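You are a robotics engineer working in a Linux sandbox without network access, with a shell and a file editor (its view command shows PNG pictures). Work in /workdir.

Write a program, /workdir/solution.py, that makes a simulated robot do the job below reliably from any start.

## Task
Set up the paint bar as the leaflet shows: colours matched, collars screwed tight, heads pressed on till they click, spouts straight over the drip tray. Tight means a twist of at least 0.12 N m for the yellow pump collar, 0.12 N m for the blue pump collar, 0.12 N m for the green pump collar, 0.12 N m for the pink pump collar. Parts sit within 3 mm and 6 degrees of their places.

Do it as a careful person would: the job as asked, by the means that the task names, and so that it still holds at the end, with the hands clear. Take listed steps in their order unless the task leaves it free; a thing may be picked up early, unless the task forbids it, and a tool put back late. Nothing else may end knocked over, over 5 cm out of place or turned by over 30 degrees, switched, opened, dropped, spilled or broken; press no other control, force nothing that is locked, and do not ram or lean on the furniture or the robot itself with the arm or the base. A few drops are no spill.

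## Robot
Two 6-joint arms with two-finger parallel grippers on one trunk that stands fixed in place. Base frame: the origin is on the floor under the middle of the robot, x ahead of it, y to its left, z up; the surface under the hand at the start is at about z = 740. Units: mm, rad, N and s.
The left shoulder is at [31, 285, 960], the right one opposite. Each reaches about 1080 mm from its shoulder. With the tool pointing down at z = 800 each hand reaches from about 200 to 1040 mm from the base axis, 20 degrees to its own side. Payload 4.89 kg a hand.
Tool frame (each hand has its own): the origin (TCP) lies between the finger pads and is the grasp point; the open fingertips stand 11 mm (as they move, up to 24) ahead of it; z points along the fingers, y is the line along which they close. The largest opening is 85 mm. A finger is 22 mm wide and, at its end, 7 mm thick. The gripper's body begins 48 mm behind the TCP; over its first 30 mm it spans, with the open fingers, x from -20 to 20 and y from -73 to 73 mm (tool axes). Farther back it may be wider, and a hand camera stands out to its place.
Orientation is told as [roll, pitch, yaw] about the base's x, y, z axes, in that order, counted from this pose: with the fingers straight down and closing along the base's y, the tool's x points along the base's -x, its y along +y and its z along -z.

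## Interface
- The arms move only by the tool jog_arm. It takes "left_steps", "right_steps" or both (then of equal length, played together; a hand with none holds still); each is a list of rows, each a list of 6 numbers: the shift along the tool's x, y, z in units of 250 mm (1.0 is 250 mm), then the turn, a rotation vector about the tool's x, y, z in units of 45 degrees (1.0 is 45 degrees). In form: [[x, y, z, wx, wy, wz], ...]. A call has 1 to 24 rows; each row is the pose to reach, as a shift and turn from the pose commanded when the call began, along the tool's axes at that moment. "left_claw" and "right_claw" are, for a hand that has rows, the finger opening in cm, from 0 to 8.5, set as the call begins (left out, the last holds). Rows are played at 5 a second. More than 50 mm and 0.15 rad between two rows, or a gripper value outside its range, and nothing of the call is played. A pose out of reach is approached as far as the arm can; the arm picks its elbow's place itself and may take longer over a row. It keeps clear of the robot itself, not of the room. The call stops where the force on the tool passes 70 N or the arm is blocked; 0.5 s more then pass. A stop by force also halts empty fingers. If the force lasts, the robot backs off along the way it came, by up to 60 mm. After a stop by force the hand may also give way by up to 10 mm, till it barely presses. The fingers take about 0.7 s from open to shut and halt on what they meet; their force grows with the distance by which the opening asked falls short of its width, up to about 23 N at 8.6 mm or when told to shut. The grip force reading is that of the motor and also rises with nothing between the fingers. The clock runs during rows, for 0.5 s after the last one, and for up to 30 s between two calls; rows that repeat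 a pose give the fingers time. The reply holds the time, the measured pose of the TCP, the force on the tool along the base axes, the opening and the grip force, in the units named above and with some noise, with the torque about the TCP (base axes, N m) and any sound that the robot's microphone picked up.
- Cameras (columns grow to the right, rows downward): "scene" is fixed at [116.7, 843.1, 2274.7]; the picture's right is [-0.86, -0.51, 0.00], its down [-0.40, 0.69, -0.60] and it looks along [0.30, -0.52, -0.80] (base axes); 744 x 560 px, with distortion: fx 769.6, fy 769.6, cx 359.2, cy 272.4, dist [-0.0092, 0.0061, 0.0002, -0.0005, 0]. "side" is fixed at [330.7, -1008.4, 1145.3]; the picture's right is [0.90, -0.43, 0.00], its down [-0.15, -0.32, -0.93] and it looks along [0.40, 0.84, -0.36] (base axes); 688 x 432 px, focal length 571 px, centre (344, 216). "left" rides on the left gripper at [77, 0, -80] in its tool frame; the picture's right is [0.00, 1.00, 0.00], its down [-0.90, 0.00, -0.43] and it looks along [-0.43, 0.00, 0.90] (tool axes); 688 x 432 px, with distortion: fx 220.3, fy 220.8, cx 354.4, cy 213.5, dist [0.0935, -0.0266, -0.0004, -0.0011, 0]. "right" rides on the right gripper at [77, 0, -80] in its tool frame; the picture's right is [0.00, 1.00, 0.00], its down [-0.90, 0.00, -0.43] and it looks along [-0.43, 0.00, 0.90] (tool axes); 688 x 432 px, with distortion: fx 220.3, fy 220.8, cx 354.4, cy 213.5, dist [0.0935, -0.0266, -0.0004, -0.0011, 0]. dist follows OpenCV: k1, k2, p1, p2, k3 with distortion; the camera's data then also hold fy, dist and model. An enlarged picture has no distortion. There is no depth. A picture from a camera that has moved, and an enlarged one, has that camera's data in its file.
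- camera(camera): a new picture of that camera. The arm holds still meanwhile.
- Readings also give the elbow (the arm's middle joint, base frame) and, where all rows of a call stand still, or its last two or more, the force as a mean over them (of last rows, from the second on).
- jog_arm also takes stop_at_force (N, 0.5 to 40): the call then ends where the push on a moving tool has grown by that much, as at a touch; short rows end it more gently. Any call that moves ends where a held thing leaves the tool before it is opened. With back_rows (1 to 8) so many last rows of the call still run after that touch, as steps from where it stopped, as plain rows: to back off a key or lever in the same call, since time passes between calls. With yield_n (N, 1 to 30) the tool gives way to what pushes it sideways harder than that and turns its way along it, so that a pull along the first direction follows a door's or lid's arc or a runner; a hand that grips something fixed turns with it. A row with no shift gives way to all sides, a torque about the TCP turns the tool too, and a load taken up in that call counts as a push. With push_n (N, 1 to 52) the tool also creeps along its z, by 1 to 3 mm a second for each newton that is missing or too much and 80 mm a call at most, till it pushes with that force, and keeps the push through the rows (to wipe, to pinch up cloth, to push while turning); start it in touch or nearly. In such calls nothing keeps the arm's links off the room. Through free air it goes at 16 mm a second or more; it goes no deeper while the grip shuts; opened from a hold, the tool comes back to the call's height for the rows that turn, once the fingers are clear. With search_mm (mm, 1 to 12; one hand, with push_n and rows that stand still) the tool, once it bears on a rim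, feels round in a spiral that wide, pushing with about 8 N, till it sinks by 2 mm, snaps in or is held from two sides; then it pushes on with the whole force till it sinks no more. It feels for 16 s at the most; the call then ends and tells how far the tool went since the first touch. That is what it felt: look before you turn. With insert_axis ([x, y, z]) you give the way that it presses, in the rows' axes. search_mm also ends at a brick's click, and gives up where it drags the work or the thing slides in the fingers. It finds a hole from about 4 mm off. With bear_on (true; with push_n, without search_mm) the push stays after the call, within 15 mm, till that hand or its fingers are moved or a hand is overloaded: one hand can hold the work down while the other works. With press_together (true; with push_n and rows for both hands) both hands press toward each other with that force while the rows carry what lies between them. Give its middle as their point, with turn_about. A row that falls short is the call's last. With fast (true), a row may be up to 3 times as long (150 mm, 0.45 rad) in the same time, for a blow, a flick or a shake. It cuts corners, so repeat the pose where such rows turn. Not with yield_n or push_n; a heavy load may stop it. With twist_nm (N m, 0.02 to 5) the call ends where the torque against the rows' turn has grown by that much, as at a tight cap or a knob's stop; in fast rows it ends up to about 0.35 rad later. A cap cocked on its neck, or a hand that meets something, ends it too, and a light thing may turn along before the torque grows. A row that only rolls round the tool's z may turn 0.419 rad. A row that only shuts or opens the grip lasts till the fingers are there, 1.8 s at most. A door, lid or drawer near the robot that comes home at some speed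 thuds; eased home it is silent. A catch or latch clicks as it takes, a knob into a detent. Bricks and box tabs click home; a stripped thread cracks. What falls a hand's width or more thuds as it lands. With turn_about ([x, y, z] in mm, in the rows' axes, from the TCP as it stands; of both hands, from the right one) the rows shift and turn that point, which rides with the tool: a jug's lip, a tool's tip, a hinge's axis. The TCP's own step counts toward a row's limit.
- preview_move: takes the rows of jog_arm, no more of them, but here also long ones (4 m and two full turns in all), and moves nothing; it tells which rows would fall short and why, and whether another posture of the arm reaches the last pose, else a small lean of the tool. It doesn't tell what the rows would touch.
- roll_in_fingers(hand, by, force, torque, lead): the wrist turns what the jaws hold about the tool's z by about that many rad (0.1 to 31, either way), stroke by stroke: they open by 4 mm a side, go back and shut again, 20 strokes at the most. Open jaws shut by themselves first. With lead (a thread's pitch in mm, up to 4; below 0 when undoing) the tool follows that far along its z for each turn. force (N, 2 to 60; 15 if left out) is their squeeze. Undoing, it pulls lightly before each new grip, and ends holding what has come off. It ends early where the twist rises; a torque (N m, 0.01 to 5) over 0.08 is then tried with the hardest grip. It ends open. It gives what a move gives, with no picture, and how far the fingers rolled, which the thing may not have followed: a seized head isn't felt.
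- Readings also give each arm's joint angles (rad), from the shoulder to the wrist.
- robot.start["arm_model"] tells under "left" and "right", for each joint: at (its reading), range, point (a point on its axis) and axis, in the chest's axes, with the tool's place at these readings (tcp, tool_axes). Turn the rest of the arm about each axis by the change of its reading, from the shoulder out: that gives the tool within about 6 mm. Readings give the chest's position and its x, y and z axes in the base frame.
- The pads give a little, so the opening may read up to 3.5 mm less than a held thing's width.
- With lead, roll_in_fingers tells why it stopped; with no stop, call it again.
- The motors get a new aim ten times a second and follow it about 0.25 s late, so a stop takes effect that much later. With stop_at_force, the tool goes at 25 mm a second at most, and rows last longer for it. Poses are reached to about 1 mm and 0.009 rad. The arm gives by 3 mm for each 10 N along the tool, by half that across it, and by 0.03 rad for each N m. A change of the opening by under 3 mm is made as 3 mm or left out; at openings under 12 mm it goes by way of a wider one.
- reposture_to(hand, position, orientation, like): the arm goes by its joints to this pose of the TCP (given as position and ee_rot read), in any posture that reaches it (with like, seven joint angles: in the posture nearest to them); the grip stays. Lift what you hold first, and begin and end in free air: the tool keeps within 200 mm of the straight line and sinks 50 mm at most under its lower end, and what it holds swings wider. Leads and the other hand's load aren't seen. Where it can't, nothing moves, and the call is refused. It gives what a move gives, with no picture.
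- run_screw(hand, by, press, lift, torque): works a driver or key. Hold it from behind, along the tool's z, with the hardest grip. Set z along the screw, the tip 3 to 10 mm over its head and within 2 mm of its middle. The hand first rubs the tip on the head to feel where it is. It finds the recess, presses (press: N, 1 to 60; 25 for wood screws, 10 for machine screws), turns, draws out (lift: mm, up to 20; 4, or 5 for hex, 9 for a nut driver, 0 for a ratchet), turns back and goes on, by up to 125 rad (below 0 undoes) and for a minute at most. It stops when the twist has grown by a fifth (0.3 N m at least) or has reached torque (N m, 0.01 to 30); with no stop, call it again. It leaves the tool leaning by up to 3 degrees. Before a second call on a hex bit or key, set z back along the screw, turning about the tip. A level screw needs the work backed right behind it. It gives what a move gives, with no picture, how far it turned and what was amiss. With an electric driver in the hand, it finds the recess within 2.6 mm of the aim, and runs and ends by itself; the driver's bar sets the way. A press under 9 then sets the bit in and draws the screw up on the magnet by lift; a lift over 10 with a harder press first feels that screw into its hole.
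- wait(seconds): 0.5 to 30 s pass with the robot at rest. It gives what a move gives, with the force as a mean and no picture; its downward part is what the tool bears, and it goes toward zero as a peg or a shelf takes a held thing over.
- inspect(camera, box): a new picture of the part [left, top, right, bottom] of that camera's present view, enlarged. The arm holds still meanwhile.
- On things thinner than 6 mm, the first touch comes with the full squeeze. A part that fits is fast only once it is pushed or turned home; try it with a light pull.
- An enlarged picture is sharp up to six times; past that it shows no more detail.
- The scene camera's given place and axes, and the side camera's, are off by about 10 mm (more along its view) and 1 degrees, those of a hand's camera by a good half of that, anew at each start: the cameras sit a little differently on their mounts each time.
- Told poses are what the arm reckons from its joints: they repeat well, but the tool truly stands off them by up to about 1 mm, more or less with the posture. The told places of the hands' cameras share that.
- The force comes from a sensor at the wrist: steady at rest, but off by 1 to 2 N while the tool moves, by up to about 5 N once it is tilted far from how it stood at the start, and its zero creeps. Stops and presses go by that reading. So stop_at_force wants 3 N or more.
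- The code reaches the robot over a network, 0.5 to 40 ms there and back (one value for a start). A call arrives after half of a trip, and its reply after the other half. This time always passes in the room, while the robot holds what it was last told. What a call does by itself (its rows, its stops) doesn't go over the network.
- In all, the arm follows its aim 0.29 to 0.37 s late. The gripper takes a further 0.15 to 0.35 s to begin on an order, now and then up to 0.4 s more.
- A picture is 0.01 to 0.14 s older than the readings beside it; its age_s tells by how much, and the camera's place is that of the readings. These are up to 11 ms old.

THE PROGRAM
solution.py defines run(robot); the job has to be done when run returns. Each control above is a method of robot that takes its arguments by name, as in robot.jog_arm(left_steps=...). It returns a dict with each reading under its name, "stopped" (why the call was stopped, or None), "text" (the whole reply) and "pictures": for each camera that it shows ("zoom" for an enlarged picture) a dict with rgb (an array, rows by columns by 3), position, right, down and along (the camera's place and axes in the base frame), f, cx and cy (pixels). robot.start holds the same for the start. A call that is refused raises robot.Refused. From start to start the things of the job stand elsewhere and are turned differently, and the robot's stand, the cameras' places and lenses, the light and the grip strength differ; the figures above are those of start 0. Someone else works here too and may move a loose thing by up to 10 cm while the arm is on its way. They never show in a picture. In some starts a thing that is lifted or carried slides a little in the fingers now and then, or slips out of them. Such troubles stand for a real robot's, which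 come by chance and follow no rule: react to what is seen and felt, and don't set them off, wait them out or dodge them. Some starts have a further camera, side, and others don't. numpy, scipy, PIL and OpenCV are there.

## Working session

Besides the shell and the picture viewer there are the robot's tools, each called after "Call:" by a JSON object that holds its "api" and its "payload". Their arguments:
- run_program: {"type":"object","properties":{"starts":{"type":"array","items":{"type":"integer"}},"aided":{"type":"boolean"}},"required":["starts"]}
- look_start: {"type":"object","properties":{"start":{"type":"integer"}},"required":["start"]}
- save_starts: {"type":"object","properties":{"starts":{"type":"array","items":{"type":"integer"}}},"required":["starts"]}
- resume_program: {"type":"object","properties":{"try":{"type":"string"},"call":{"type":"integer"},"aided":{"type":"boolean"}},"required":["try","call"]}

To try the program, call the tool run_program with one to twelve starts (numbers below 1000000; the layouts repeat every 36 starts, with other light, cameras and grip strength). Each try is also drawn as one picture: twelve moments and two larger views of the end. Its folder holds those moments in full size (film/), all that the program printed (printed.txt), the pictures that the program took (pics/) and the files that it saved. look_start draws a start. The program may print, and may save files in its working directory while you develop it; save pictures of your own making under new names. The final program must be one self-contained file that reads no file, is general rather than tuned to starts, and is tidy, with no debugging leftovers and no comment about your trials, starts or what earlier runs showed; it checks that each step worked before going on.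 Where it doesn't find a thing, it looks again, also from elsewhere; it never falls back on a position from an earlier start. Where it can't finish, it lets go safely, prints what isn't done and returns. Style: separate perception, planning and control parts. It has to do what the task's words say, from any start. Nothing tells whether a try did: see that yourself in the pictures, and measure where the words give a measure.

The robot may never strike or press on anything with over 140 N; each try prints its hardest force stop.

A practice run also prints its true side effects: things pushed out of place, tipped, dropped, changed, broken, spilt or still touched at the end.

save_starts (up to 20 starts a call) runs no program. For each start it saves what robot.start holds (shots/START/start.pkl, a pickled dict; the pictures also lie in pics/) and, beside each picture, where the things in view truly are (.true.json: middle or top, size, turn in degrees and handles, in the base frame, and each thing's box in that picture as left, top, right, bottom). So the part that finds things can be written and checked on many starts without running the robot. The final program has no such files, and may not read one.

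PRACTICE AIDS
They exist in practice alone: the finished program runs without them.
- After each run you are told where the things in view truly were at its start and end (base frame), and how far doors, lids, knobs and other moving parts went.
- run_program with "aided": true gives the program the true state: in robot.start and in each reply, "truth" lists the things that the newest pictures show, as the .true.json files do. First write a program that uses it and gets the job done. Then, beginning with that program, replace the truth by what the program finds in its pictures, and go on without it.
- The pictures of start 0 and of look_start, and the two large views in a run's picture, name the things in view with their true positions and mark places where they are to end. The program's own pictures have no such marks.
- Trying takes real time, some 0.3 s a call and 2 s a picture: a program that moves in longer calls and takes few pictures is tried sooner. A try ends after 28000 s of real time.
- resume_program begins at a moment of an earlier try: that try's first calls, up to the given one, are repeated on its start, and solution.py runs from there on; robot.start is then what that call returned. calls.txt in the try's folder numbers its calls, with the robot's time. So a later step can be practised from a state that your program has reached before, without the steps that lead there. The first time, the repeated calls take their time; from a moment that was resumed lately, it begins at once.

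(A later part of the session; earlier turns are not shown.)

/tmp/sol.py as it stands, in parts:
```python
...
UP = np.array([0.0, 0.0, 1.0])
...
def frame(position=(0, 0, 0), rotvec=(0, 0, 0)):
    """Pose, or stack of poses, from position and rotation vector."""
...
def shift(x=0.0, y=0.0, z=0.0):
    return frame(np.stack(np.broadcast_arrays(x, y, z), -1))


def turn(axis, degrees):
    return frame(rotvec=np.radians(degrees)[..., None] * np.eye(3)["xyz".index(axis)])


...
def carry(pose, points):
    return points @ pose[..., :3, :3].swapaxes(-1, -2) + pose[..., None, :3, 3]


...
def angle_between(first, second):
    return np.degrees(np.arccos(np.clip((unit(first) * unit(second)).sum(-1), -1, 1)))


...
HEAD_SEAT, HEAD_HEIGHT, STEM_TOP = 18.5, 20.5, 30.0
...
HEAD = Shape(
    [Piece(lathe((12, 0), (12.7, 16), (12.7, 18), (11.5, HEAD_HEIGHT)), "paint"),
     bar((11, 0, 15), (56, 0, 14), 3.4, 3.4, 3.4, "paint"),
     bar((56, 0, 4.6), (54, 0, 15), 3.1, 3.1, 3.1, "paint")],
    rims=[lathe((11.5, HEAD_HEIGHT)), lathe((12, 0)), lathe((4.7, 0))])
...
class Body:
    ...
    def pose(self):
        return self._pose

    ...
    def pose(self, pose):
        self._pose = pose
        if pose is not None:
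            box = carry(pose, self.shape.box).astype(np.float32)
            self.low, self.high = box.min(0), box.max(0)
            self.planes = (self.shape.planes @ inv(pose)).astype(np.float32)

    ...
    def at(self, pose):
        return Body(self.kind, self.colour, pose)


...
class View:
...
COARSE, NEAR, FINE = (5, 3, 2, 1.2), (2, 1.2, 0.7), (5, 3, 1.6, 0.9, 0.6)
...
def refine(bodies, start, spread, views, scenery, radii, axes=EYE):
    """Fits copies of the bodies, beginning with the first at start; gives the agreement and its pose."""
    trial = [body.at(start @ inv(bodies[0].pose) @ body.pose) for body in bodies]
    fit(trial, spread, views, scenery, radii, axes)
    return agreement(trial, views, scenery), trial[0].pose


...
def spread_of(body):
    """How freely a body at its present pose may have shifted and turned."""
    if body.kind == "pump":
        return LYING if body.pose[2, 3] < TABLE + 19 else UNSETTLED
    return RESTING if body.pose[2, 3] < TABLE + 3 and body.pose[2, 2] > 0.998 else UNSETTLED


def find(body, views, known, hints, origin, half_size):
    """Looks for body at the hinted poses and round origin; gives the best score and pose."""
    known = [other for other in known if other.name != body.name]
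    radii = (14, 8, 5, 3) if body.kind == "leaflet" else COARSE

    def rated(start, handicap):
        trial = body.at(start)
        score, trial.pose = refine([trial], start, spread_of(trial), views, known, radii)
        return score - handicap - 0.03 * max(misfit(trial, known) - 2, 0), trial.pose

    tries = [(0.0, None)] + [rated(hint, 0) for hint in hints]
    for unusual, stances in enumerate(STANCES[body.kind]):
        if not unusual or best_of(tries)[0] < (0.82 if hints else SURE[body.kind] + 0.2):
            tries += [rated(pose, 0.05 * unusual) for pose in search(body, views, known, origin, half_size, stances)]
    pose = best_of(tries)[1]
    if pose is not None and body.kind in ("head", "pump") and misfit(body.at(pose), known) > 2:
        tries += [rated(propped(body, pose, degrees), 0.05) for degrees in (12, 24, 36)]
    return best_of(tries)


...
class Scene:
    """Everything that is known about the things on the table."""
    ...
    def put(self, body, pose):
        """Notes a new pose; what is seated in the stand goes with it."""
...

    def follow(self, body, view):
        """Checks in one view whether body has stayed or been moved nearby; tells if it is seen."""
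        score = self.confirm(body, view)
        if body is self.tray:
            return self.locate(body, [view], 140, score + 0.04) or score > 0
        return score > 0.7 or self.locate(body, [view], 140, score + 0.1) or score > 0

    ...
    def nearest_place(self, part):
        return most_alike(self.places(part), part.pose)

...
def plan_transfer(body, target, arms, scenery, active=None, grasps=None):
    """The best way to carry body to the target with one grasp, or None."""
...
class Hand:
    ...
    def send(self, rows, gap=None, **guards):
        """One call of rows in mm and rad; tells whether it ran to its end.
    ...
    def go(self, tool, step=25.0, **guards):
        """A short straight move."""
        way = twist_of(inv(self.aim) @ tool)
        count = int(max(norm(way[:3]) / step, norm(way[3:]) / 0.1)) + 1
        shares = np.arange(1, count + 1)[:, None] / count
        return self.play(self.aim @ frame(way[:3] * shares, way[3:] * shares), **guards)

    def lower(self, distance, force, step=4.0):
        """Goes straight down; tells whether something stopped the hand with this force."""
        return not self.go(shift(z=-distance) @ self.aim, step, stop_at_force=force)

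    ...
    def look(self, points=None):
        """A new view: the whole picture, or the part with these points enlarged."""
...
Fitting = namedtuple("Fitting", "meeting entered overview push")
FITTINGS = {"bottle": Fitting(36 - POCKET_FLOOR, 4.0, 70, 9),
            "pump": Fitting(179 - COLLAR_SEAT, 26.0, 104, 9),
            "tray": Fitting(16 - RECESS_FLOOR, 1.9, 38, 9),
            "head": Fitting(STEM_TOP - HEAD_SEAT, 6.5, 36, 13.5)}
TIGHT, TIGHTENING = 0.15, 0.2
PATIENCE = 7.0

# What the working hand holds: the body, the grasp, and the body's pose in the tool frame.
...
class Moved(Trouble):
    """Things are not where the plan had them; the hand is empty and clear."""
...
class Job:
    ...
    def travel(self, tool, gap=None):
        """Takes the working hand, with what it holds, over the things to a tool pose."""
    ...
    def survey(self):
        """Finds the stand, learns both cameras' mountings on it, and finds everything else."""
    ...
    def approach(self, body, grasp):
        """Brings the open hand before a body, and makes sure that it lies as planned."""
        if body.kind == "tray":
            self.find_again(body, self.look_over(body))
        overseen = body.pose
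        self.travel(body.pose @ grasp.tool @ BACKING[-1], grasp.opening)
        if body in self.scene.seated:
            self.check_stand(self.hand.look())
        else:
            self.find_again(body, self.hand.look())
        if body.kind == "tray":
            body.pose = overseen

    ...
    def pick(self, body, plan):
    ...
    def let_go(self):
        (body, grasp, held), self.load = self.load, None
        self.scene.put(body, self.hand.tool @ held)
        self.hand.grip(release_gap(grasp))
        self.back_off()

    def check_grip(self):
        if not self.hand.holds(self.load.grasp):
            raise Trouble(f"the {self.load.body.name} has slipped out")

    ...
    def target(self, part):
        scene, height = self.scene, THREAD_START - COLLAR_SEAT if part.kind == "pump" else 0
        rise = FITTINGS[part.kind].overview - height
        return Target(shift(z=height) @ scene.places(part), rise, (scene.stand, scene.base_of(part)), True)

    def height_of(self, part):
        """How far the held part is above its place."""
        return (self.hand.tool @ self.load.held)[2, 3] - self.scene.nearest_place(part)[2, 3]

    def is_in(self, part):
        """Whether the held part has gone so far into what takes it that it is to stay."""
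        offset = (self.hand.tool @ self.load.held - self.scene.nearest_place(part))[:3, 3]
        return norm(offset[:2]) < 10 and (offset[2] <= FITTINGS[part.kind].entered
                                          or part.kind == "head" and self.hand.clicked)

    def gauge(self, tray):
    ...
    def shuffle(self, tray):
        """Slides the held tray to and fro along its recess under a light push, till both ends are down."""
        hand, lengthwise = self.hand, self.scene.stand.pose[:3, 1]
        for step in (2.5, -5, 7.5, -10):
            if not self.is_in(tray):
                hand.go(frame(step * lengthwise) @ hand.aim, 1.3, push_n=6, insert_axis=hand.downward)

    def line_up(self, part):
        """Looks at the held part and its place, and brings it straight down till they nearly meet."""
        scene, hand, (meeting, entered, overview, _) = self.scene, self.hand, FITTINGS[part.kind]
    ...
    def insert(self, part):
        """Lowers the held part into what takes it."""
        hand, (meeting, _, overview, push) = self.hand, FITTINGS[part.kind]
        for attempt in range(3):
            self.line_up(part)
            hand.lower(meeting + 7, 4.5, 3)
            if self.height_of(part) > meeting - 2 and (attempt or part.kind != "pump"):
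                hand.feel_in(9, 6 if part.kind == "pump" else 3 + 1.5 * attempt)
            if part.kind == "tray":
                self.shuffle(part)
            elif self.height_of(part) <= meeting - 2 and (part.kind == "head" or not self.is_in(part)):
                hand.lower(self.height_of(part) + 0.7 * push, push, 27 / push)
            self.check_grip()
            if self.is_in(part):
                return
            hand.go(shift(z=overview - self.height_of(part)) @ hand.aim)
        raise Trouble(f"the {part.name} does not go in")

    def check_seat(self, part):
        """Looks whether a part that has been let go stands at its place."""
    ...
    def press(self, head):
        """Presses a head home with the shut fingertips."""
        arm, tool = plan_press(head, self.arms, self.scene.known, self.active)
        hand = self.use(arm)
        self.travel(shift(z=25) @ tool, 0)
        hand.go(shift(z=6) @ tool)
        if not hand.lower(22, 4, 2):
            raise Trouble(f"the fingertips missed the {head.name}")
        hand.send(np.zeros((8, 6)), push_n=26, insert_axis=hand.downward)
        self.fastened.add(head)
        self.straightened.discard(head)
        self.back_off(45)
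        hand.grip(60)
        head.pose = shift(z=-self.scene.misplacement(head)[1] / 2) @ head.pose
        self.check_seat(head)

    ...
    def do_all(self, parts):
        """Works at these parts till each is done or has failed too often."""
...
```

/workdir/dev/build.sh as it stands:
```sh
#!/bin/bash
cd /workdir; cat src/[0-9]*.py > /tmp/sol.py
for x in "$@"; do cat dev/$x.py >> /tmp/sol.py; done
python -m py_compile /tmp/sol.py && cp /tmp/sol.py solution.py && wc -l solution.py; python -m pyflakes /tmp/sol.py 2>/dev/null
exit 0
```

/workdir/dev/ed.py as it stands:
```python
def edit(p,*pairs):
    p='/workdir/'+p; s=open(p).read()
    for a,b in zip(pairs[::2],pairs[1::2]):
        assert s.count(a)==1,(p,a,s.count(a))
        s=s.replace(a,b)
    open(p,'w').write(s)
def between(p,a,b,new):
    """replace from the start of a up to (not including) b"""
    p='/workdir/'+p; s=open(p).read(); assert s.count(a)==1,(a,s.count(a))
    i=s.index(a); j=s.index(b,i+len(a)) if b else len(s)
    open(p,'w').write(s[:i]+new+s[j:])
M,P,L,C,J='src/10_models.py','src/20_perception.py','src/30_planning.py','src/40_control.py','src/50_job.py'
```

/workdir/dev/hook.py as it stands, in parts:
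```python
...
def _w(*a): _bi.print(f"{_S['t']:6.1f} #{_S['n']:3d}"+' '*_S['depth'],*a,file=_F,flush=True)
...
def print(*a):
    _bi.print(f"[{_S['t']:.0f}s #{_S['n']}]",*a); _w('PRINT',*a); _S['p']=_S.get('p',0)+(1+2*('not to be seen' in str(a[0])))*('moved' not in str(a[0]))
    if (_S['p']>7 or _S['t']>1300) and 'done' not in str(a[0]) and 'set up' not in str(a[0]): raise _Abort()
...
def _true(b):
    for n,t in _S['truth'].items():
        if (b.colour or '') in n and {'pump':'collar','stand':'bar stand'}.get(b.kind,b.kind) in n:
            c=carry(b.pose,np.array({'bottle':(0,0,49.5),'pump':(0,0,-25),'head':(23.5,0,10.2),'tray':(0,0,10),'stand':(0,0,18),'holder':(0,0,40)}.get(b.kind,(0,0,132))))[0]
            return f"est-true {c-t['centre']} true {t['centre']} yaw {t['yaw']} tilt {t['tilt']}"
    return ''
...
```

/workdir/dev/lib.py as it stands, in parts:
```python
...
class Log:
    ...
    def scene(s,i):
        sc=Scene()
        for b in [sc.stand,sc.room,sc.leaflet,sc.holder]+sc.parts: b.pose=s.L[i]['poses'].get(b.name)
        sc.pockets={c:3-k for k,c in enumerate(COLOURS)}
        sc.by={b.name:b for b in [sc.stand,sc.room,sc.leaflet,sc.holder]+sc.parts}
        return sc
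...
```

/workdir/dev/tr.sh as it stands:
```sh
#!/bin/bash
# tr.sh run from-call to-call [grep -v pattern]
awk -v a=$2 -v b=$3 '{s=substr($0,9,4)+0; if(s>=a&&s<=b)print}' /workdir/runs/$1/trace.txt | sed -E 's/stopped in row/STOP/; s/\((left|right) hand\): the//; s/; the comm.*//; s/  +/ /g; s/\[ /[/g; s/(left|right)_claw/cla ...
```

```bash
cd /workdir && cat > /tmp/e.py <<'EOF'
exec(open('dev/ed.py').read())
edit(J,'''        hand, lengthwise = self.hand, self.scene.stand.pose[:3, 1]
        for step in (2.5, -5, 7.5, -10):
            if not self.is_in(tray):
                hand.go(frame(step * lengthwise) @ hand.aim, 1.3, push_n=6, insert_axis=hand.downward)
''','''        hand, lengthwise = self.hand, self.scene.stand.pose[:3, 1]
        middle = self.scene.nearest_place(tray) @ inv(self.load.held)
        for offset in (3, -3, 6, -6, 9, -9):
            if not self.is_in(tray):
                step = offset + (middle - hand.aim)[:3, 3] @ lengthwise
                hand.go(frame(step * lengthwise) @ hand.aim, 1.3, push_n=6, insert_axis=hand.downward)
''',
'''        return norm(offset[:2]) < 10 and (offset[2] <= FITTINGS[part.kind].entered
                                          or part.kind == "head" and self.hand.clicked)
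''','''        return norm(offset[:2]) < 12 and (offset[2] <= FITTINGS[part.kind].entered
                                          or part.kind == "head" and self.hand.clicked)
''',
'''                hand.lower(self.height_of(part) + 0.7 * push, push, 27 / push)
            self.check_grip()
''','''                hand.lower(self.height_of(part) + 0.7 * push, push, 27 / push)
                if part.kind == "head" and not hand.clicked:
                    hand.send(np.zeros((8, 6)), push_n=HARD_PUSH, insert_axis=hand.downward)
            self.check_grip()
''',
'"head": Fitting(STEM_TOP - HEAD_SEAT, 6.5, 36, 13.5)}','"head": Fitting(STEM_TOP - HEAD_SEAT, 3.0, 36, 13.5)}',
'TIGHT, TIGHTENING = 0.15, 0.2\n','TIGHT, TIGHTENING = 0.15, 0.2\nHARD_PUSH = 24.0\n',
'push_n=26, insert_axis','push_n=HARD_PUSH, insert_axis',
'''        if body.kind == "tray":
            body.pose = overseen
''','''        if body.kind == "tray":
            body.pose = overseen
        elif body.kind == "head" and body not in self.scene.seated:
            if self.scene.note_turned_over(body, self.hand.look(carry(body.pose, 1.3 * HEAD.box))):
                raise Moved(f"the {body.name} lies the other way up")
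''')
edit(P,'''def find(body, views, known, hints, origin, half_size):''','''# A head has much the same outline when it is turned over.
TURNED_OVER = shift(z=HEAD_HEIGHT) @ turn("x", 180)


def find(body, views, known, hints, origin, half_size):''',
'''    if pose is not None and body.kind in ("head", "pump") and misfit''','''    if pose is not None and body.kind == "head":
        tries.append(rated(pose @ TURNED_OVER, 0.05))
    if pose is not None and body.kind in ("head", "pump") and misfit''',
'''    def follow(self, body, view):''','''    def note_turned_over(self, head, view):
        """Notes and tells whether a close view shows the head the other way up than it was thought to lie."""
        (score, _), (better, pose) = (refine([head], start, spread_of(head.at(start)), [view], self.known, FINE)
                                      for start in (head.pose, head.pose @ TURNED_OVER))
        if better > score + 0.04:
            self.put(head, pose)
        return better > score + 0.04

    def follow(self, body, view):''')
EOF
python /tmp/e.py && cat >> dev/hook.py <<'EOF'
_nt=Scene.note_turned_over
def _nto(s,h,v):
    sc=[refine([h],st,spread_of(h.at(st)),[v],s.known,FINE)[0] for st in (h.pose,h.pose@TURNED_OVER)]
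    _w('sideup',h.name,'est tilt %.0f'%angle_between(h.pose[:3,2],UP),'same %.2f over %.2f'%tuple(sc),_true(h)); return _nt(s,h,v)
Scene.note_turned_over=_nto
EOF
cat > dev/force.py <<'EOF'

# ---- dev experiment: biased tray insertions, weak first push on heads, press
def _exp(self):
    self.survey(); sc=self.scene; tray=sc.tray
    for c in ('blue','green'): self.do_all([sc.bottles[c]])
    plan=plan_transfer(tray,self.target(tray),self.arms,sc.known,self.active)
    self.pick(tray,plan); self.travel(shift(z=38)@plan.goal@plan.grasp.tool)
    for dx,dy in ((0,5),(0,-5),(1.5,-6.5),(-1.5,6.5)):
        h0=self.load.held; self.load=self.load._replace(held=h0@shift(dx,dy)); t0=_S['t']; y0=sc.stand.pose[:2,3].copy()
        try: self.insert(tray); _bi.print('tray',dx,dy,'in %.1f'%self.height_of(tray),'%.0fs'%(_S['t']-t0))
        except Trouble as t: _bi.print('tray',dx,dy,t)
        self.hand.go(shift(z=38)@self.hand.aim); self.load=self.load._replace(held=self.load.held@shift(-dx,-dy))
    self.insert(tray); self.let_go(); self.check_seat(tray)
    for c in ('blue','green'): self.do_all([sc.pumps[c]])
    FITTINGS['head']=FITTINGS['head']._replace(push=7)
    for c in ('blue','green'): self.do_all([sc.heads[c]])
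    self.fastened.discard(sc.heads['blue']); self.do_all([sc.heads['blue']])
Job.run=_exp
EOF
dev/build.sh hook force
```

```text
2270 solution.py
```

Call:
{"api": "run_program", "payload": {"starts": [45,69,39], "aided": true}}

```text
start 45: the program ran to its end; ended at 519 s after 304 calls; force stops 0; side effects: none; picture: runs/021_start45/film.png
truly, at the start (base frame, mm): drip tray middle [768.0, 341.0, 750.0], turned -1.0 degrees; square yellow bottle middle [675.0, 432.0, 789.0], turned 148.0 degrees; square blue bottle middle [467.0, 510.0, 789.0], turned 39.0 degrees; square green bottle middle [922.0, 452.0, 789.0], turned -35.0 degrees; square pink bottle middle [767.0, 568.0, 789.0], turned 162.0 degrees; yellow pump collar middle [709.0, -143.0, 756.0], turned -100.0 degrees; yellow pump head middle [521.0, -55.0, 750.0], turned 41.0 degrees; blue pump collar middle [793.0, 208.0, 756.0], turned 75.0 degrees; blue pump head middle [783.0, -420.0, 750.0], turned 176.0 degrees; green pump collar middle [701.0, -404.0, 756.0], turned -140.0 degrees; green pump head middle [803.0, -38.0, 750.0], turned -158.0 degrees; pink pump collar middle [672.0, -90.0, 756.0], turned 112.0 degrees; pink pump head middle [652.0, -327.0, 750.0], turned 16.0 degrees; pump holder middle [749.0, -225.0, 780.0], turned -90.0 degrees; paint bar stand middle [659.0, 110.0, 758.0], turned -90.0 degrees
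truly, at the end (base frame, mm): drip tray middle [623.0, 111.0, 759.0], turned -90.0 degrees; square yellow bottle middle [675.0, 432.0, 789.0], turned 148.0 degrees; square blue bottle middle [692.0, 149.0, 797.0], turned 0.0 degrees; square green bottle middle [691.0, 71.0, 797.0], turned -91.0 degrees; square pink bottle middle [767.0, 568.0, 789.0], turned 162.0 degrees; yellow pump collar middle [709.0, -143.0, 756.0], turned -100.0 degrees; yellow pump head middle [521.0, -55.0, 750.0], turned 41.0 degrees; blue pump collar middle [692.0, 149.0, 818.0], turned -112.0 degrees; blue pump head middle [668.0, 149.0, 872.0], turned -90.0 degrees; green pump collar middle [691.0, 71.0, 818.0], turned -83.0 degrees; green pump head middle [668.0, 71.0, 872.0], turned -90.0 degrees; pink pump collar middle [672.0, -90.0, 756.0], turned 112.0 degrees; pink pump head middle [652.0, -327.0, 750.0], turned 16.0 degrees
tray 0 5 in 1.5 12s
tray 0 -5 in 1.3 20s
tray 1.5 -6.5 in 1.7 20s
tray -1.5 6.5 in 1.3 25s
[519s #304] Not done: yellow bottle, pink bottle, yellow pump, pink pump, yellow head, pink head
wall 609 cpu 32 views 55

start 69: the program ran to its end; ended at 247 s after 142 calls; force stops 0; side effects: none; picture: runs/021_start69/film.png
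truly, at the start (base frame, mm): drip tray middle [809.0, 187.0, 750.0], turned 4.0 degrees; square yellow bottle middle [866.0, 333.0, 789.0], turned 126.0 degrees; square blue bottle middle [1098.0, 211.0, 789.0], turned 10.0 degrees; square green bottle middle [696.0, 285.0, 789.0], turned -73.0 degrees; square pink bottle middle [798.0, 490.0, 789.0], turned 177.0 degrees; yellow pump collar middle [743.0, -155.0, 756.0], turned 133.0 degrees; yellow pump head middle [719.0, 39.0, 750.0], turned -139.0 degrees; blue pump collar middle [1002.0, 49.0, 756.0], turned 34.0 degrees; blue pump head middle [839.0, -547.0, 750.0], turned 96.0 degrees; green pump collar middle [742.0, -475.0, 756.0], turned -59.0 degrees; green pump head middle [866.0, -270.0, 750.0], turned -171.0 degrees; pink pump collar middle [1025.0, -181.0, 756.0], turned 57.0 degrees; pink pump head middle [862.0, -384.0, 750.0], turned -138.0 degrees
truly, at the end (base frame, mm): drip tray middle [824.0, -40.0, 759.0], turned -90.0 degrees; square yellow bottle middle [866.0, 333.0, 789.0], turned 126.0 degrees; square blue bottle middle [892.0, -1.0, 797.0], turned 0.0 degrees; square green bottle middle [891.0, -79.0, 797.0], turned -90.0 degrees; square pink bottle middle [798.0, 490.0, 789.0], turned 177.0 degrees; yellow pump collar middle [743.0, -155.0, 756.0], turned 133.0 degrees; yellow pump head middle [719.0, 39.0, 750.0], turned -139.0 degrees; blue pump collar middle [1002.0, 49.0, 756.0], turned 34.0 degrees; blue pump head middle [839.0, -547.0, 750.0], turned 96.0 degrees; green pump collar middle [742.0, -475.0, 756.0], turned -59.0 degrees; green pump head middle [866.0, -270.0, 750.0], turned -171.0 degrees; pink pump collar middle [1025.0, -181.0, 756.0], turned 57.0 degrees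; pink pump head middle [862.0, -384.0, 750.0], turned -138.0 degrees
tray 0 5 in 1.5 21s
tray 0 -5 in 1.2 21s
tray 1.5 -6.5 in 0.8 26s
tray -1.5 6.5 in 1.8 20s
[243s #141] the tray is not seen at its place
[247s #142] Not done: yellow bottle, pink bottle, yellow pump, blue pump, green pump, pink pump, yellow head, blue head, green head, pink head, tray
wall 320 cpu 13 views 30

start 39: the program ran to its end; ended at 231 s after 127 calls; force stops 0; side effects: none; picture: runs/021_start39/film.png
truly, at the start (base frame, mm): drip tray middle [814.0, 176.0, 750.0], turned 4.0 degrees; square yellow bottle middle [849.0, 410.0, 789.0], turned 154.0 degrees; square blue bottle middle [653.0, 353.0, 789.0], turned -71.0 degrees; square green bottle middle [773.0, 290.0, 789.0], turned -94.0 degrees; square pink bottle middle [904.0, 275.0, 789.0], turned -149.0 degrees; yellow pump collar middle [770.0, -240.0, 756.0], turned -64.0 degrees; yellow pump head middle [660.0, -556.0, 750.0], turned 49.0 degrees; blue pump collar middle [609.0, -508.0, 756.0], turned -179.0 degrees; blue pump head middle [705.0, -319.0, 750.0], turned -94.0 degrees; green pump collar middle [602.0, -316.0, 756.0], turned 113.0 degrees; green pump head middle [611.0, -407.0, 750.0], turned -119.0 degrees; pink pump collar middle [845.0, -58.0, 756.0], turned -26.0 degrees; pink pump head middle [529.0, -118.0, 750.0], turned 64.0 degrees; paint bar stand middle [709.0, -40.0, 758.0], turned -90.0 degrees; pump holder middle [799.0, -375.0, 780.0], turned -90.0 degrees
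truly, at the end (base frame, mm): drip tray middle [673.0, -39.0, 759.0], turned -90.0 degrees; square yellow bottle middle [849.0, 410.0, 789.0], turned 154.0 degrees; square blue bottle middle [741.0, -1.0, 797.0], turned -90.0 degrees; square green bottle middle [741.0, -79.0, 797.0], turned -90.0 degrees; square pink bottle middle [904.0, 275.0, 789.0], turned -149.0 degrees; yellow pump collar middle [770.0, -240.0, 756.0], turned -64.0 degrees; yellow pump head middle [660.0, -556.0, 750.0], turned 49.0 degrees; blue pump collar middle [609.0, -508.0, 756.0], turned -179.0 degrees; blue pump head middle [705.0, -319.0, 750.0], turned -94.0 degrees; green pump collar middle [602.0, -316.0, 756.0], turned 113.0 degrees; green pump head middle [611.0, -407.0, 750.0], turned -119.0 degrees; pink pump collar middle [845.0, -58.0, 756.0], turned -26.0 degrees; pink pump head middle [529.0, -118.0, 750.0], turned 64.0 degrees
tray 0 5 in 0.1 16s
tray 0 -5 in -0.3 29s
tray 1.5 -6.5 in 1.2 21s
tray -1.5 6.5 in 1.2 26s
[227s #126] the tray is not seen at its place
[231s #127] Not done: yellow bottle, pink bottle, yellow pump, blue pump, green pump, pink pump, yellow head, blue head, green head, pink head, tray
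wall 304 cpu 16 views 28
```

```bash
cd /workdir && W=200 dev/tr.sh 021_start69 118 142 | cut -c1-190; echo; W=200 dev/tr.sh 021_start39 122 127; echo; grep -n -E "press|sideup|snap" runs/021_start45/trace.txt | cut -c1-200
```

```text
 208.6 #118 > l 1 [801.9, -32.3, 820.6] [-0.1 -0.5 -90.4] F [0.3, -0.8, -1.1] Tz -0.03 gap 2.8 
 209.5 #119 > l 1 [792.6, -31.6, 806.5] [-0.3 0. -89.9] F [0.5, 0.0, -0.8] Tz -0.02 gap 2.8 
 212.1 #120 > l 11 {saf: 4.5} [793.2, -31.9, 788.4] [-0.2 0. -89.9] F [0.1, 0.4, 0.9] Tz 0.05 gap 2.8 STOP 10 force
 212.9 #121 > l 1 [801.9, -33.1, 796.4] [-0.3 -0.1 -89.9] F [0.1, 0.0, -1.2] Tz -0.01 gap 2.8 
 213.9 #122 > l 2 {saf: 6} [802.4, -32.6, 791.2] [0.3 -0.4 -89.9] F [0.6, 0.0, -0.8] Tz -0.03 gap 2.8 
 215.4 #123 > l 5 {saf: 4.5} [802.6, -32.5, 784.8] [0.3 0.1 -89.9] F [0.5, 0.3, 0.7] Tz -0.01 gap 2.8 STOP 5 force
 216.6 #124 > l 3 {push_n: 6} [802.0, -31.1, 784.9] [0. 0.1 -90. ] F [-1.0, -1.9, 5.6] Tz 0.0 gap 2.8 
 218.0 #125 > l 4 {push_n: 6} [802.8, -33.5, 784.8] [0. 0. -89.9] F [-0.3, 1.8, 4.1] Tz -0.01 gap 2.8 
 219.9 #126 > l 6 {push_n: 6} [802.4, -28.4, 785.1] [0.1 0. -90. ] F [-0.2, -2.7, 5.3] Tz -0.01 gap 2.8 
 222.1 #127 > l 8 {push_n: 6} [802.7, -36.1, 784.9] [0. -0.1 -89.9] F [0.5, 2.0, 4.1] Tz 0.0 gap 2.8 
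 224.7 #128 > l 10 {push_n: 6} [802.4, -25.8, 785.0] [0.1 -0.1 -90. ] F [0.0, -2.3, 4.9] Tz -0.01 gap 2.8 
 228.0 #129 > l 13 {push_n: 6} [802.0, -40.0, 782.8] [-0.1 -0.4 -90. ] F [0.3, 0.4, 0.8] Tz -0.01 gap 2.8 
 229.0 #130 > l 2 [801.8, -39.8, 820.0] [-0.1 -0.1 -89.9] F [0.3, 0.1, -1.4] Tz -0.02 gap 2.8 
 229.0 #130 insert tray
 229.0 #130 line_up tray
 229.0 #131 view 28 zoom 1.1
 229.0 #131 confirm stand 0.86 q=0.86 [861.1 -39.2 740.7]/[-0.1 0.1 0. ] est-true [2.1 0.9 0.7] true [859.0, -40.0, 758.0] yaw -90.0 tilt 0
 229.9 #132 > l 1 [804.1, -39.4, 819.9] [-0.1 -0.1 -89.9] F [0.2, 0.0, -1.3] Tz -0.03 gap 2.8 
 230.8 #133 > l 1 [793.4, -39.1, 806.3] [0. -0.1 -90. ] F [0.6, 0.1, -1.0] Tz -0.01 gap 2.8 
 233.4 #134 > l 11 {saf: 4.5} [794.0, -39.2, 788.5] [-0.1 -0.5 -90.1] F [0.1, 0.5, 0.9] Tz -0.02 gap 2.8 STOP 10 force
 234.2 #135 > l 1 [802.9, -38.8, 796.3] [0.2 0.3 -90.1] F [-0.1, 0.1, -1.4] Tz 0.0 gap 2.8 
 235.0 #136 > l 1 {saf: 6} [803.0, -38.9, 791.8] [0.2 0.3 -90.1] F [-0.3, -0.2, -0.8] Tz 0.0 gap 2.8 
 236.8 #137 > l 5 {saf: 4.5} [803.5, -39.8, 781.3] [0.1 -0.2 -90.1] F [0.5, 0.5, 0.8] Tz 0.02 gap 2.8 STOP 5 force
 236.8 #137 let_go
 238.4 #138 > l 1 {claw: 1.05} [803.0, -39.2, 781.5] [0. 0.3 -90.1] F [0.2, 0.0, 0.1] Tz 0.0 gap 10.8 
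 239.7 #139 > l 3 [803.2, -39.3, 841.2] [0. 0.3 -90.1] F [0.4, 0.2, -0.4] Tz -0.02 gap 10.8 
 242.9 #140 > l 13 {claw: 8.5} [816.2, -20.1, 939.8] [0.1 -0.2 -0.2] F [0.4, -0.1, -0.1] Tz -0.01 gap 85.3 
 242.9 #141 view 29 zoom 2.2
 242.9 #141 confirm stand 0.94 q=0.94 [860.6 -38.4 740.5]/[-0. 0.1 0. ] est-true [1.7 1.6 0.5] true [859.0, -40.0, 758.0] yaw -90.0 tilt 0
 242.9 #141 confirm tray 0.89 q=0.89 [823.9 -39.5 753. ]/[-0.6 0.1 179.9] est-true [-0.1 0.5 4. ] true [824.0, -40.0, 759.0] yaw -90.0 tilt 0
 242.9 #141 seating tray False [1.3 3.7 0.4 0.1]
 242.9 #141 PRINT the tray is not seen at its place
 242.9 #141 return_holder
 242.9 #141 park
 246.9 #142 > l 16 {claw: 8.5} [469.4, 488.5, 1091.7] [0.2 -9.9 -0.2] F [1.0, -0.6, -0.1] Tz 0.01 gap 85.3 
 246.9 #142 PRINT Not done: yellow bottle, pink bottle, yellow pump, blue pump, green pump, pink pump, yellow head, blue head, green head, pink head, tray

 221.4 #122 > l 5 {saf: 4.5} [651.3, -39.4, 780.5] [-0.2 -0.1 -90. ] F [0.1, 0.4, 0.3] Tz -0.01 gap 2.9 STOP 5 force
 221.4 #122 let_go
 222.7 #123 > l 1 {claw: 1.05} [651.3, -39.4, 780.5] [-0.2 -0.1 -90. ] F [0.2, 0.0, -0.2] Tz 0.0 gap 10.8 
 223.9 #124 > l 3 [651.9, -38.8, 840.9] [-0.1 -0.1 -90. ] F [-0.1, 0.8, -1.5] Tz -0.01 gap 10.8 
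 227.2 #125 > l 13 {claw: 8.5} [697.8, -39.2, 939.5] [-0.1 0.2 -0.1] F [-0.4, 0.3, -0.9] Tz -0.01 gap 85.1 
 227.2 #126 view 27 zoom 2.0
 227.2 #126 confirm stand 0.94 q=0.94 [708.6 -38.6 740.6]/[0. 0.2 -0.1] est-true [-0.4 1.4 0.6] true [709.0, -40.0, 758.0] yaw -90.0 tilt 0
 227.2 #126 confirm tray 0.89 q=0.89 [672.2 -39.4 752.1]/[-0.1 -0. 0.1] est-true [-0.8 -0.4 3.1] true [673.0, -39.0, 759.0] yaw -90.0 tilt 0
 227.2 #126 seating tray False [1. 2.7 0.1 0.2]
 227.2 #126 PRINT the tray is not seen at its place
 227.2 #126 return_holder
 227.2 #126 park
 230.9 #127 > l 15 {claw: 8.5} [471.0, 490.0, 1090.5] [-0.1 -10. -0.1] F [-0.2, -0.5, -0.2] Tz -0.02 gap 85.1 
 230.9 #127 PRINT Not done: yellow bottle, pink bottle, yellow pump, blue pump, green pump, pink pump, yellow head, blue head, green head, pink head, tray

355: 412.7 #236   sideup blue head est tilt 0 same 0.90 over 0.71 est-true [-0.  -0.6  0.2] true [783.0, -420.0, 750.0] yaw 176.0 tilt 0
371: 436.5 #247    > r 8 {'push_n': 24.0} [692.6, 149.3, 886.6] [ 0.1 -0.2  0.1] F [-4.6, -3.4, 22.1] Tz -0.01 gap 24.0 heard: snap
400: 453.2 #262   sideup green head est tilt 0 same 0.89 over 0.74 est-true [ 0.5 -0.4  0.3] true [803.0, -38.0, 750.0] yaw -158.0 tilt 0
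416: 475.5 #273    > r 8 {'push_n': 24.0} [691.9, 71.4, 887.4] [ 0.2 -0.3  0.1] F [-3.7, -1.9, 22.7] Tz -0.01 gap 24.0 heard: snap
439: 488.2 #285 press blue head
```

```bash
cd /workdir && grep -h -B1 "seating tray" runs/01[7-9]*/trace.txt runs/02*/trace.txt | grep -E "confirm tray|locate tray|seating" | sed -E 's/ +/ /g; s/\[ /[/g' | awk '/seating/{print prev " || " $0} {prev=$0}' | sed -E 's/^.*(confirm|locate) tray//; s/\[[^]]*\]\/\[/rot [/; s/\|\| [0-9.]+ #[0-9 ]+ seating tray//' | cut -c1-170; W=200 dev/tr.sh 021_start45 285 304
```

```text
 0.94 q=0.94 rot [0.1 -0.4 -178.9] est-true [-0.7 -0.5 0.9] true [621.0, -39.0, 759.0] yaw 91.0 tilt 0 ||  648.5 #311 seating tray True [0. 0. 0.1 0. ]
 True q=0.94 rot [-0. 0. 137.6] est-true [-1. -1.6 0. ] true [911.0, 324.0, 750.0] yaw -132.0 tilt 0 ||  670.5 #338 seating tray False [407.9 -9.4 0. 42.4]
 0.94 q=0.94 rot [0.7 -0. -179.8] est-true [-0.5 -1. 0.1] true [723.0, -40.0, 759.0] yaw -90.0 tilt 0 ||  702.8 #356 seating tray True [0. 0. 0.1 0. ]
 0.94 q=0.94 rot [-1.2 0.6 180. ] est-true [-1.1 0.5 0.7] true [672.0, 60.0, 759.0] yaw -90.0 tilt 0 ||  667.1 #328 seating tray True [0. 0. 0.2 0. ]
 0.94 q=0.94 rot [0.4 -0. -179.9] est-true [-0.8 0.4 0.2] true [723.0, 60.0, 759.0] yaw -90.0 tilt 0 ||  650.0 #325 seating tray True [0. 0. 0.2 0. ]
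 True q=0.97 rot [-0.1 0. 172.5] est-true [0.1 -0.2 0.1] true [902.0, 17.0, 750.0] yaw 82.0 tilt 0 ||  720.9 #351 seating tray False [208.1 -6.3 0. 7.6]
 True q=0.94 rot [10.9 -1. 179.4] est-true [-0.9 -0.5 -1.3] true [724.0, -90.0, 762.0] yaw 90.0 tilt 9 ||  750.8 #367 seating tray False [1.1 2.9 7. 0.2]
 0.94 q=0.94 rot [0.3 0. -179.8] est-true [-0.7 -0.3 -0.5] true [723.0, -90.0, 759.0] yaw 90.0 tilt 0 ||  776.0 #384 seating tray True [0. 0. 0.2 0. ]
 0.88 q=0.88 rot [-0. -0.5 -0.2] est-true [-0.5 0.8 1.2] true [773.0, 9.0, 759.0] yaw 90.0 tilt 0 ||  782.9 #362 seating tray True [0. 0. 0.1 0. ]
 0.94 q=0.94 rot [-0.4 -0.4 -0.1] est-true [-0.4 0.9 0.6] true [672.0, 10.0, 759.0] yaw 90.0 tilt 0 ||  700.6 #357 seating tray True [0. -0. 0.2 0. ]
 True q=0.93 rot [-0.1 0.9 90.1] est-true [0.7 0.5 -0.3] true [479.0, 180.0, 750.0] yaw 0.0 tilt 0 ||  725.7 #370 seating tray False [301.8 -9. 0.8 89.8]
 True q=0.96 rot [-0. -0. 59.6] est-true [-0.2 -0.2 -0.3] true [478.0, 181.0, 750.0] yaw -30.0 tilt 0 ||  812.4 #409 seating tray False [304.3 -10.1 0. 59.8]
 0.94 q=0.94 rot [0. -0.1 -0.1] est-true [-0.4 0.4 0.7] true [773.0, 110.0, 759.0] yaw -90.0 tilt 0 ||  844.4 #427 seating tray True [0. 0. 0.1 0. ]
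 0.94 q=0.94 rot [-0.4 0. 179.8] est-true [0.6 0.1 1. ] true [673.0, -90.0, 759.0] yaw 90.0 tilt 0 ||  646.6 #346 seating tray True [0. 0. 0.2 0. ]
 0.89 q=0.89 rot [0.8 -1.8 -179.8] est-true [-0.7 0.5 0.6] true [773.0, 10.0, 759.0] yaw 90.0 tilt 0 ||  733.4 #368 seating tray True [0. 0. 0.1 0. ]
 0.94 q=0.94 rot [0.2 -0.4 0.1] est-true [-1.3 -0.1 0.8] true [823.0, -40.0, 759.0] yaw -90.0 tilt 0 ||  816.3 #410 seating tray True [0. 0. 0.1 0. ]
 0.94 q=0.94 rot [-0.6 0.9 179.8] est-true [0.1 0.9 0.5] true [772.0, 61.0, 759.0] yaw 90.0 tilt 0 ||  733.7 #379 seating tray True [0. 0. 0.1 0. ]
 0.94 q=0.94 rot [-0.4 0. 179.8] est-true [-0.1 -0.2 0.7] true [773.0, 110.0, 759.0] yaw 90.0 tilt 0 ||  652.0 #335 seating tray True [0. 0. 0.1 0. ]
 0.94 q=0.94 rot [0. -0.1 -0.3] est-true [-1. 0.1 0.7] true [723.0, 10.0, 759.0] yaw -90.0 tilt 0 ||  679.9 #345 seating tray True [0. 0. 0.1 0. ]
 0.94 q=0.94 rot [-1.5 -0.7 -0.1] est-true [0.6 3.1 0.7] true [722.0, -90.0, 759.0] yaw 90.0 tilt 0 ||  684.5 #353 seating tray True [0. 0. 0.2 0. ]
 True q=0.96 rot [0. 0. 119.9] est-true [-0.8 0.3 -0. ] true [521.0, 461.0, 750.0] yaw 30.0 tilt 0 ||  623.2 #355 seating tray False [364.5 -8.6 0. 60. ]
 True q=0.93 rot [0. 0. 119.9] est-true [-1.6 0.7 0. ] true [469.0, 430.0, 750.0] yaw 30.0 tilt 0 ||  689.1 #404 seating tray False [355.1 -8.4 0. 59.9]
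 True q=0.95 rot [0. 0. 120.2] est-true [-0.6 1. -0. ] true [520.0, 460.0, 750.0] yaw 30.0 tilt 0 ||  754.8 #453 seating tray False [364.6 -8.5 0. 59.6]
 True q=0.92 rot [0. 0. 119.9] est-true [-0.3 1.2 -0.1] true [519.0, 459.0, 750.0] yaw 30.0 tilt 0 ||  818.5 #502 seating tray False [366.4 -9.4 0. 60. ]
 True q=0.95 rot [-0.1 -0.4 119.9] est-true [-0.5 0.5 -0.7] true [520.0, 460.0, 750.0] yaw 30.0 tilt 0 ||  883.9 #551 seating tray False [364.1 -9.1 0.3 60. ]
 0.94 q=0.94 rot [1. -0.4 0.3] est-true [-1. -0.8 1. ] true [623.0, 60.0, 759.0] yaw -90.0 tilt 0 ||  716.8 #350 seating tray True [0. 0. 0.1 0. ]
 0.94 q=0.94 rot [0.2 -0.5 -0.1] est-true [-0.3 0.2 1.1] true [622.0, 109.0, 759.0] yaw 90.0 tilt 0 ||  627.2 #332 seating tray True [0. 0. 0.3 0. ]
 0.88 q=0.88 rot [0.3 -0.4 0. ] est-true [0. -0.3 2.2] true [674.0, -39.0, 759.0] yaw -90.0 tilt 0 ||  208.3 #128 seating tray True [0. -0. 0.1 0. ]
 0.94 q=0.94 rot [-0.3 0.1 179. ] est-true [-1.6 1.4 -0.5] true [619.0, 112.0, 759.0] yaw -91.0 tilt 0 ||  313.7 #181 seating tray True [0. 0. 0.2 0. ]
 0.88 q=0.88 rot [0.2 -0.3 -179.8] est-true [-0.3 1.4 1.5] true [824.0, -40.0, 759.0] yaw -90.0 tilt 0 ||  281.0 #179 seating tray True [0. 0. 0.4 0. ]
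 0.89 q=0.89 rot [-0.1 -0. 0.1] est-true [-0.8 -0.4 3.1] true [673.0, -39.0, 759.0] yaw -90.0 tilt 0 ||  227.2 #126 seating tray False [1. 2.7 0.1 0.2]
 0.94 q=0.94 rot [-0.1 -0.6 -0.1] est-true [-1. 0.7 -0.3] true [623.0, 111.0, 759.0] yaw -90.0 tilt 0 ||  208.8 #127 seating tray True [0. 0. 0.1 0. ]
 0.89 q=0.89 rot [-0.6 0.1 179.9] est-true [-0.1 0.5 4. ] true [824.0, -40.0, 759.0] yaw -90.0 tilt 0 ||  242.9 #141 seating tray False [1.3 3.7 0.4 0.1]
 488.2 #285 view 51 zoom 1.0
 488.2 #285 confirm stand 0.85 q=0.85 [658.7 109.7 740.3]/[0. 0.4 0.1] est-true [-0.1 -0.3 0.3] true [659.0, 110.0, 758.0] yaw -90.0 tilt 0
 488.2 #285 confirm green head 0.62 q=0.49 [691.6 70.5 861.4]/[-1. 0.2 -179.7] est-true [0.2 -0.6 -0.1] true [668.0, 71.0, 872.0] yaw -90.0 tilt 1
 488.2 #285 seating green head True [0.3 0. 0.7 0.2]
 488.2 #285 press blue head
 490.2 #286 > r 5 {claw: 0.0} [691.5, 149.0, 931.4] [-0.1 0.2 30.1] F [-0.7, 0.3, -0.1] Tz -0.01 gap 0.0 
 491.0 #287 > r 1 [692.5, 148.4, 912.4] [-0.1 0.1 30. ] F [0.1, 0.5, 0.3] Tz -0.02 gap 0.0 
 492.8 #288 > r 12 {saf: 4} [692.7, 148.5, 906.6] [-0.1 0.1 30. ] F [-0.3, -0.1, 1.1] Tz -0.01 gap 0.0 STOP 6 force
 494.9 #289 > r 8 {push_n: 24.0} [693.0, 148.8, 905.9] [-0.1 -0.2 30. ] F [-3.5, -2.3, 23.2] Tz -0.02 gap 0.0 
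 495.9 #290 > r 2 [692.6, 148.4, 937.1] [-0.1 0.1 30. ] F [-0.4, 0.4, -0.3] Tz -0.02 gap 0.0 
 496.9 #291 > r 2 [693.2, 148.9, 951.1] [0. -0.4 30. ] F [-0.3, 0.4, -0.4] Tz -0.04 gap 0.0 
 498.5 #292 > r 1 {claw: 6.0} [693.2, 149.0, 951.0] [0. -0.4 30. ] F [-0.4, -0.1, -0.4] Tz -0.03 gap 60.1 
 498.5 #293 view 52 zoom 1.0
 498.5 #293 confirm stand 0.83 q=0.83 [659.1 109.7 740.2]/[0. 0.4 0. ] est-true [0.3 -0.3 0.2] true [659.0, 110.0, 758.0] yaw -90.0 tilt 0
 498.5 #293 confirm blue head 0.72 q=0.53 [691.9 148.8 862.4]/[-0.3 0.2 -179.7] est-true [0.4 -0.3 0.7] true [668.0, 149.0, 872.0] yaw -90.0 tilt 0
 498.5 #293 seating blue head True [0.3 0.8 0.2 0.3]
 498.5 #293 straighten blue head
 503.4 #294 > r 20 {claw: 4.3} [655.4, 148.7, 954.5] [-0.2 -0.5 176.8] F [0.3, 0.6, 0.0] Tz -0.01 gap 42.9 
 504.2 #295 > r 1 {claw: 4.3} [654.8, 148.6, 954.3] [0.1 -0.2 -179.8] F [-0.2, 0.2, -0.1] Tz -0.01 gap 42.9 
 504.2 #296 view 53 zoom 1.0
 504.2 #296 confirm stand 0.78 q=0.78 [658.7 110.5 740.4]/[0. 0.3 0. ] est-true [-0.2 0.5 0.4] true [659.0, 110.0, 758.0] yaw -90.0 tilt 0
 505.3 #297 > r 1 [653.4, 149.3, 933.6] [0.1 -0.2 -179.8] F [-0.1, 0.5, -0.7] Tz -0.02 gap 42.9 
 507.5 #298 > r 8 {saf: 6} [653.1, 149.0, 894.6] [0.1 -0.2 -179.8] F [-0.2, 0.5, 0.3] Tz -0.01 gap 42.9 
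 509.1 #299 > r 1 {claw: 0.0} [653.1, 149.1, 894.6] [0.1 -0.2 -179.9] F [-0.2, 0.3, 0.9] Tz -0.02 gap 6.8 
 509.1 #299 let_go
 510.3 #300 > r 1 {claw: 1.5} [653.1, 149.1, 894.6] [0.1 -0.2 -179.9] F [-0.1, 0.2, 0.2] Tz -0.01 gap 14.7 
 511.5 #301 > r 3 [653.4, 148.4, 954.4] [0.1 -0.2 -179.9] F [0.1, 0.3, -0.3] Tz -0.03 gap 14.7 
 511.5 #302 view 54 zoom 1.0
 511.5 #302 confirm stand 0.77 q=0.77 [659.1 110.5 740.8]/[0.1 0.2 -0. ] est-true [0.1 0.4 0.8] true [659.0, 110.0, 758.0] yaw -90.0 tilt 0
 511.5 #302 confirm blue head 0.60 q=0.38 [691.8 149.3 863.1]/[0.3 -0.2 -179.9] est-true [0.2 0.3 1.2] true [668.0, 149.0, 872.0] yaw -90.0 tilt 0
 511.5 #302 seating blue head True [0.1 0.8 0.2 0.1]
 511.5 #302 return_holder
 511.5 #302 park
 516.4 #303 > r 20 {claw: 8.5} [538.4, -253.9, 1038.2] [-6. -1.7 78.2] F [-0.5, 1.2, 0.1] Tz -0.04 gap 84.7 
 519.4 #304 > r 12 {claw: 8.5} [470.2, -490.2, 1089.5] [0.3 -10.2 0.1] F [-0.2, 0.7, 0.1] Tz -0.01 gap 84.7 
 519.4 #304 PRINT Not done: yellow bottle, pink bottle, yellow pump, pink pump, yellow head, pink head
```

```bash
cd /workdir && dev/build.sh hook
```

```text
2252 solution.py
```

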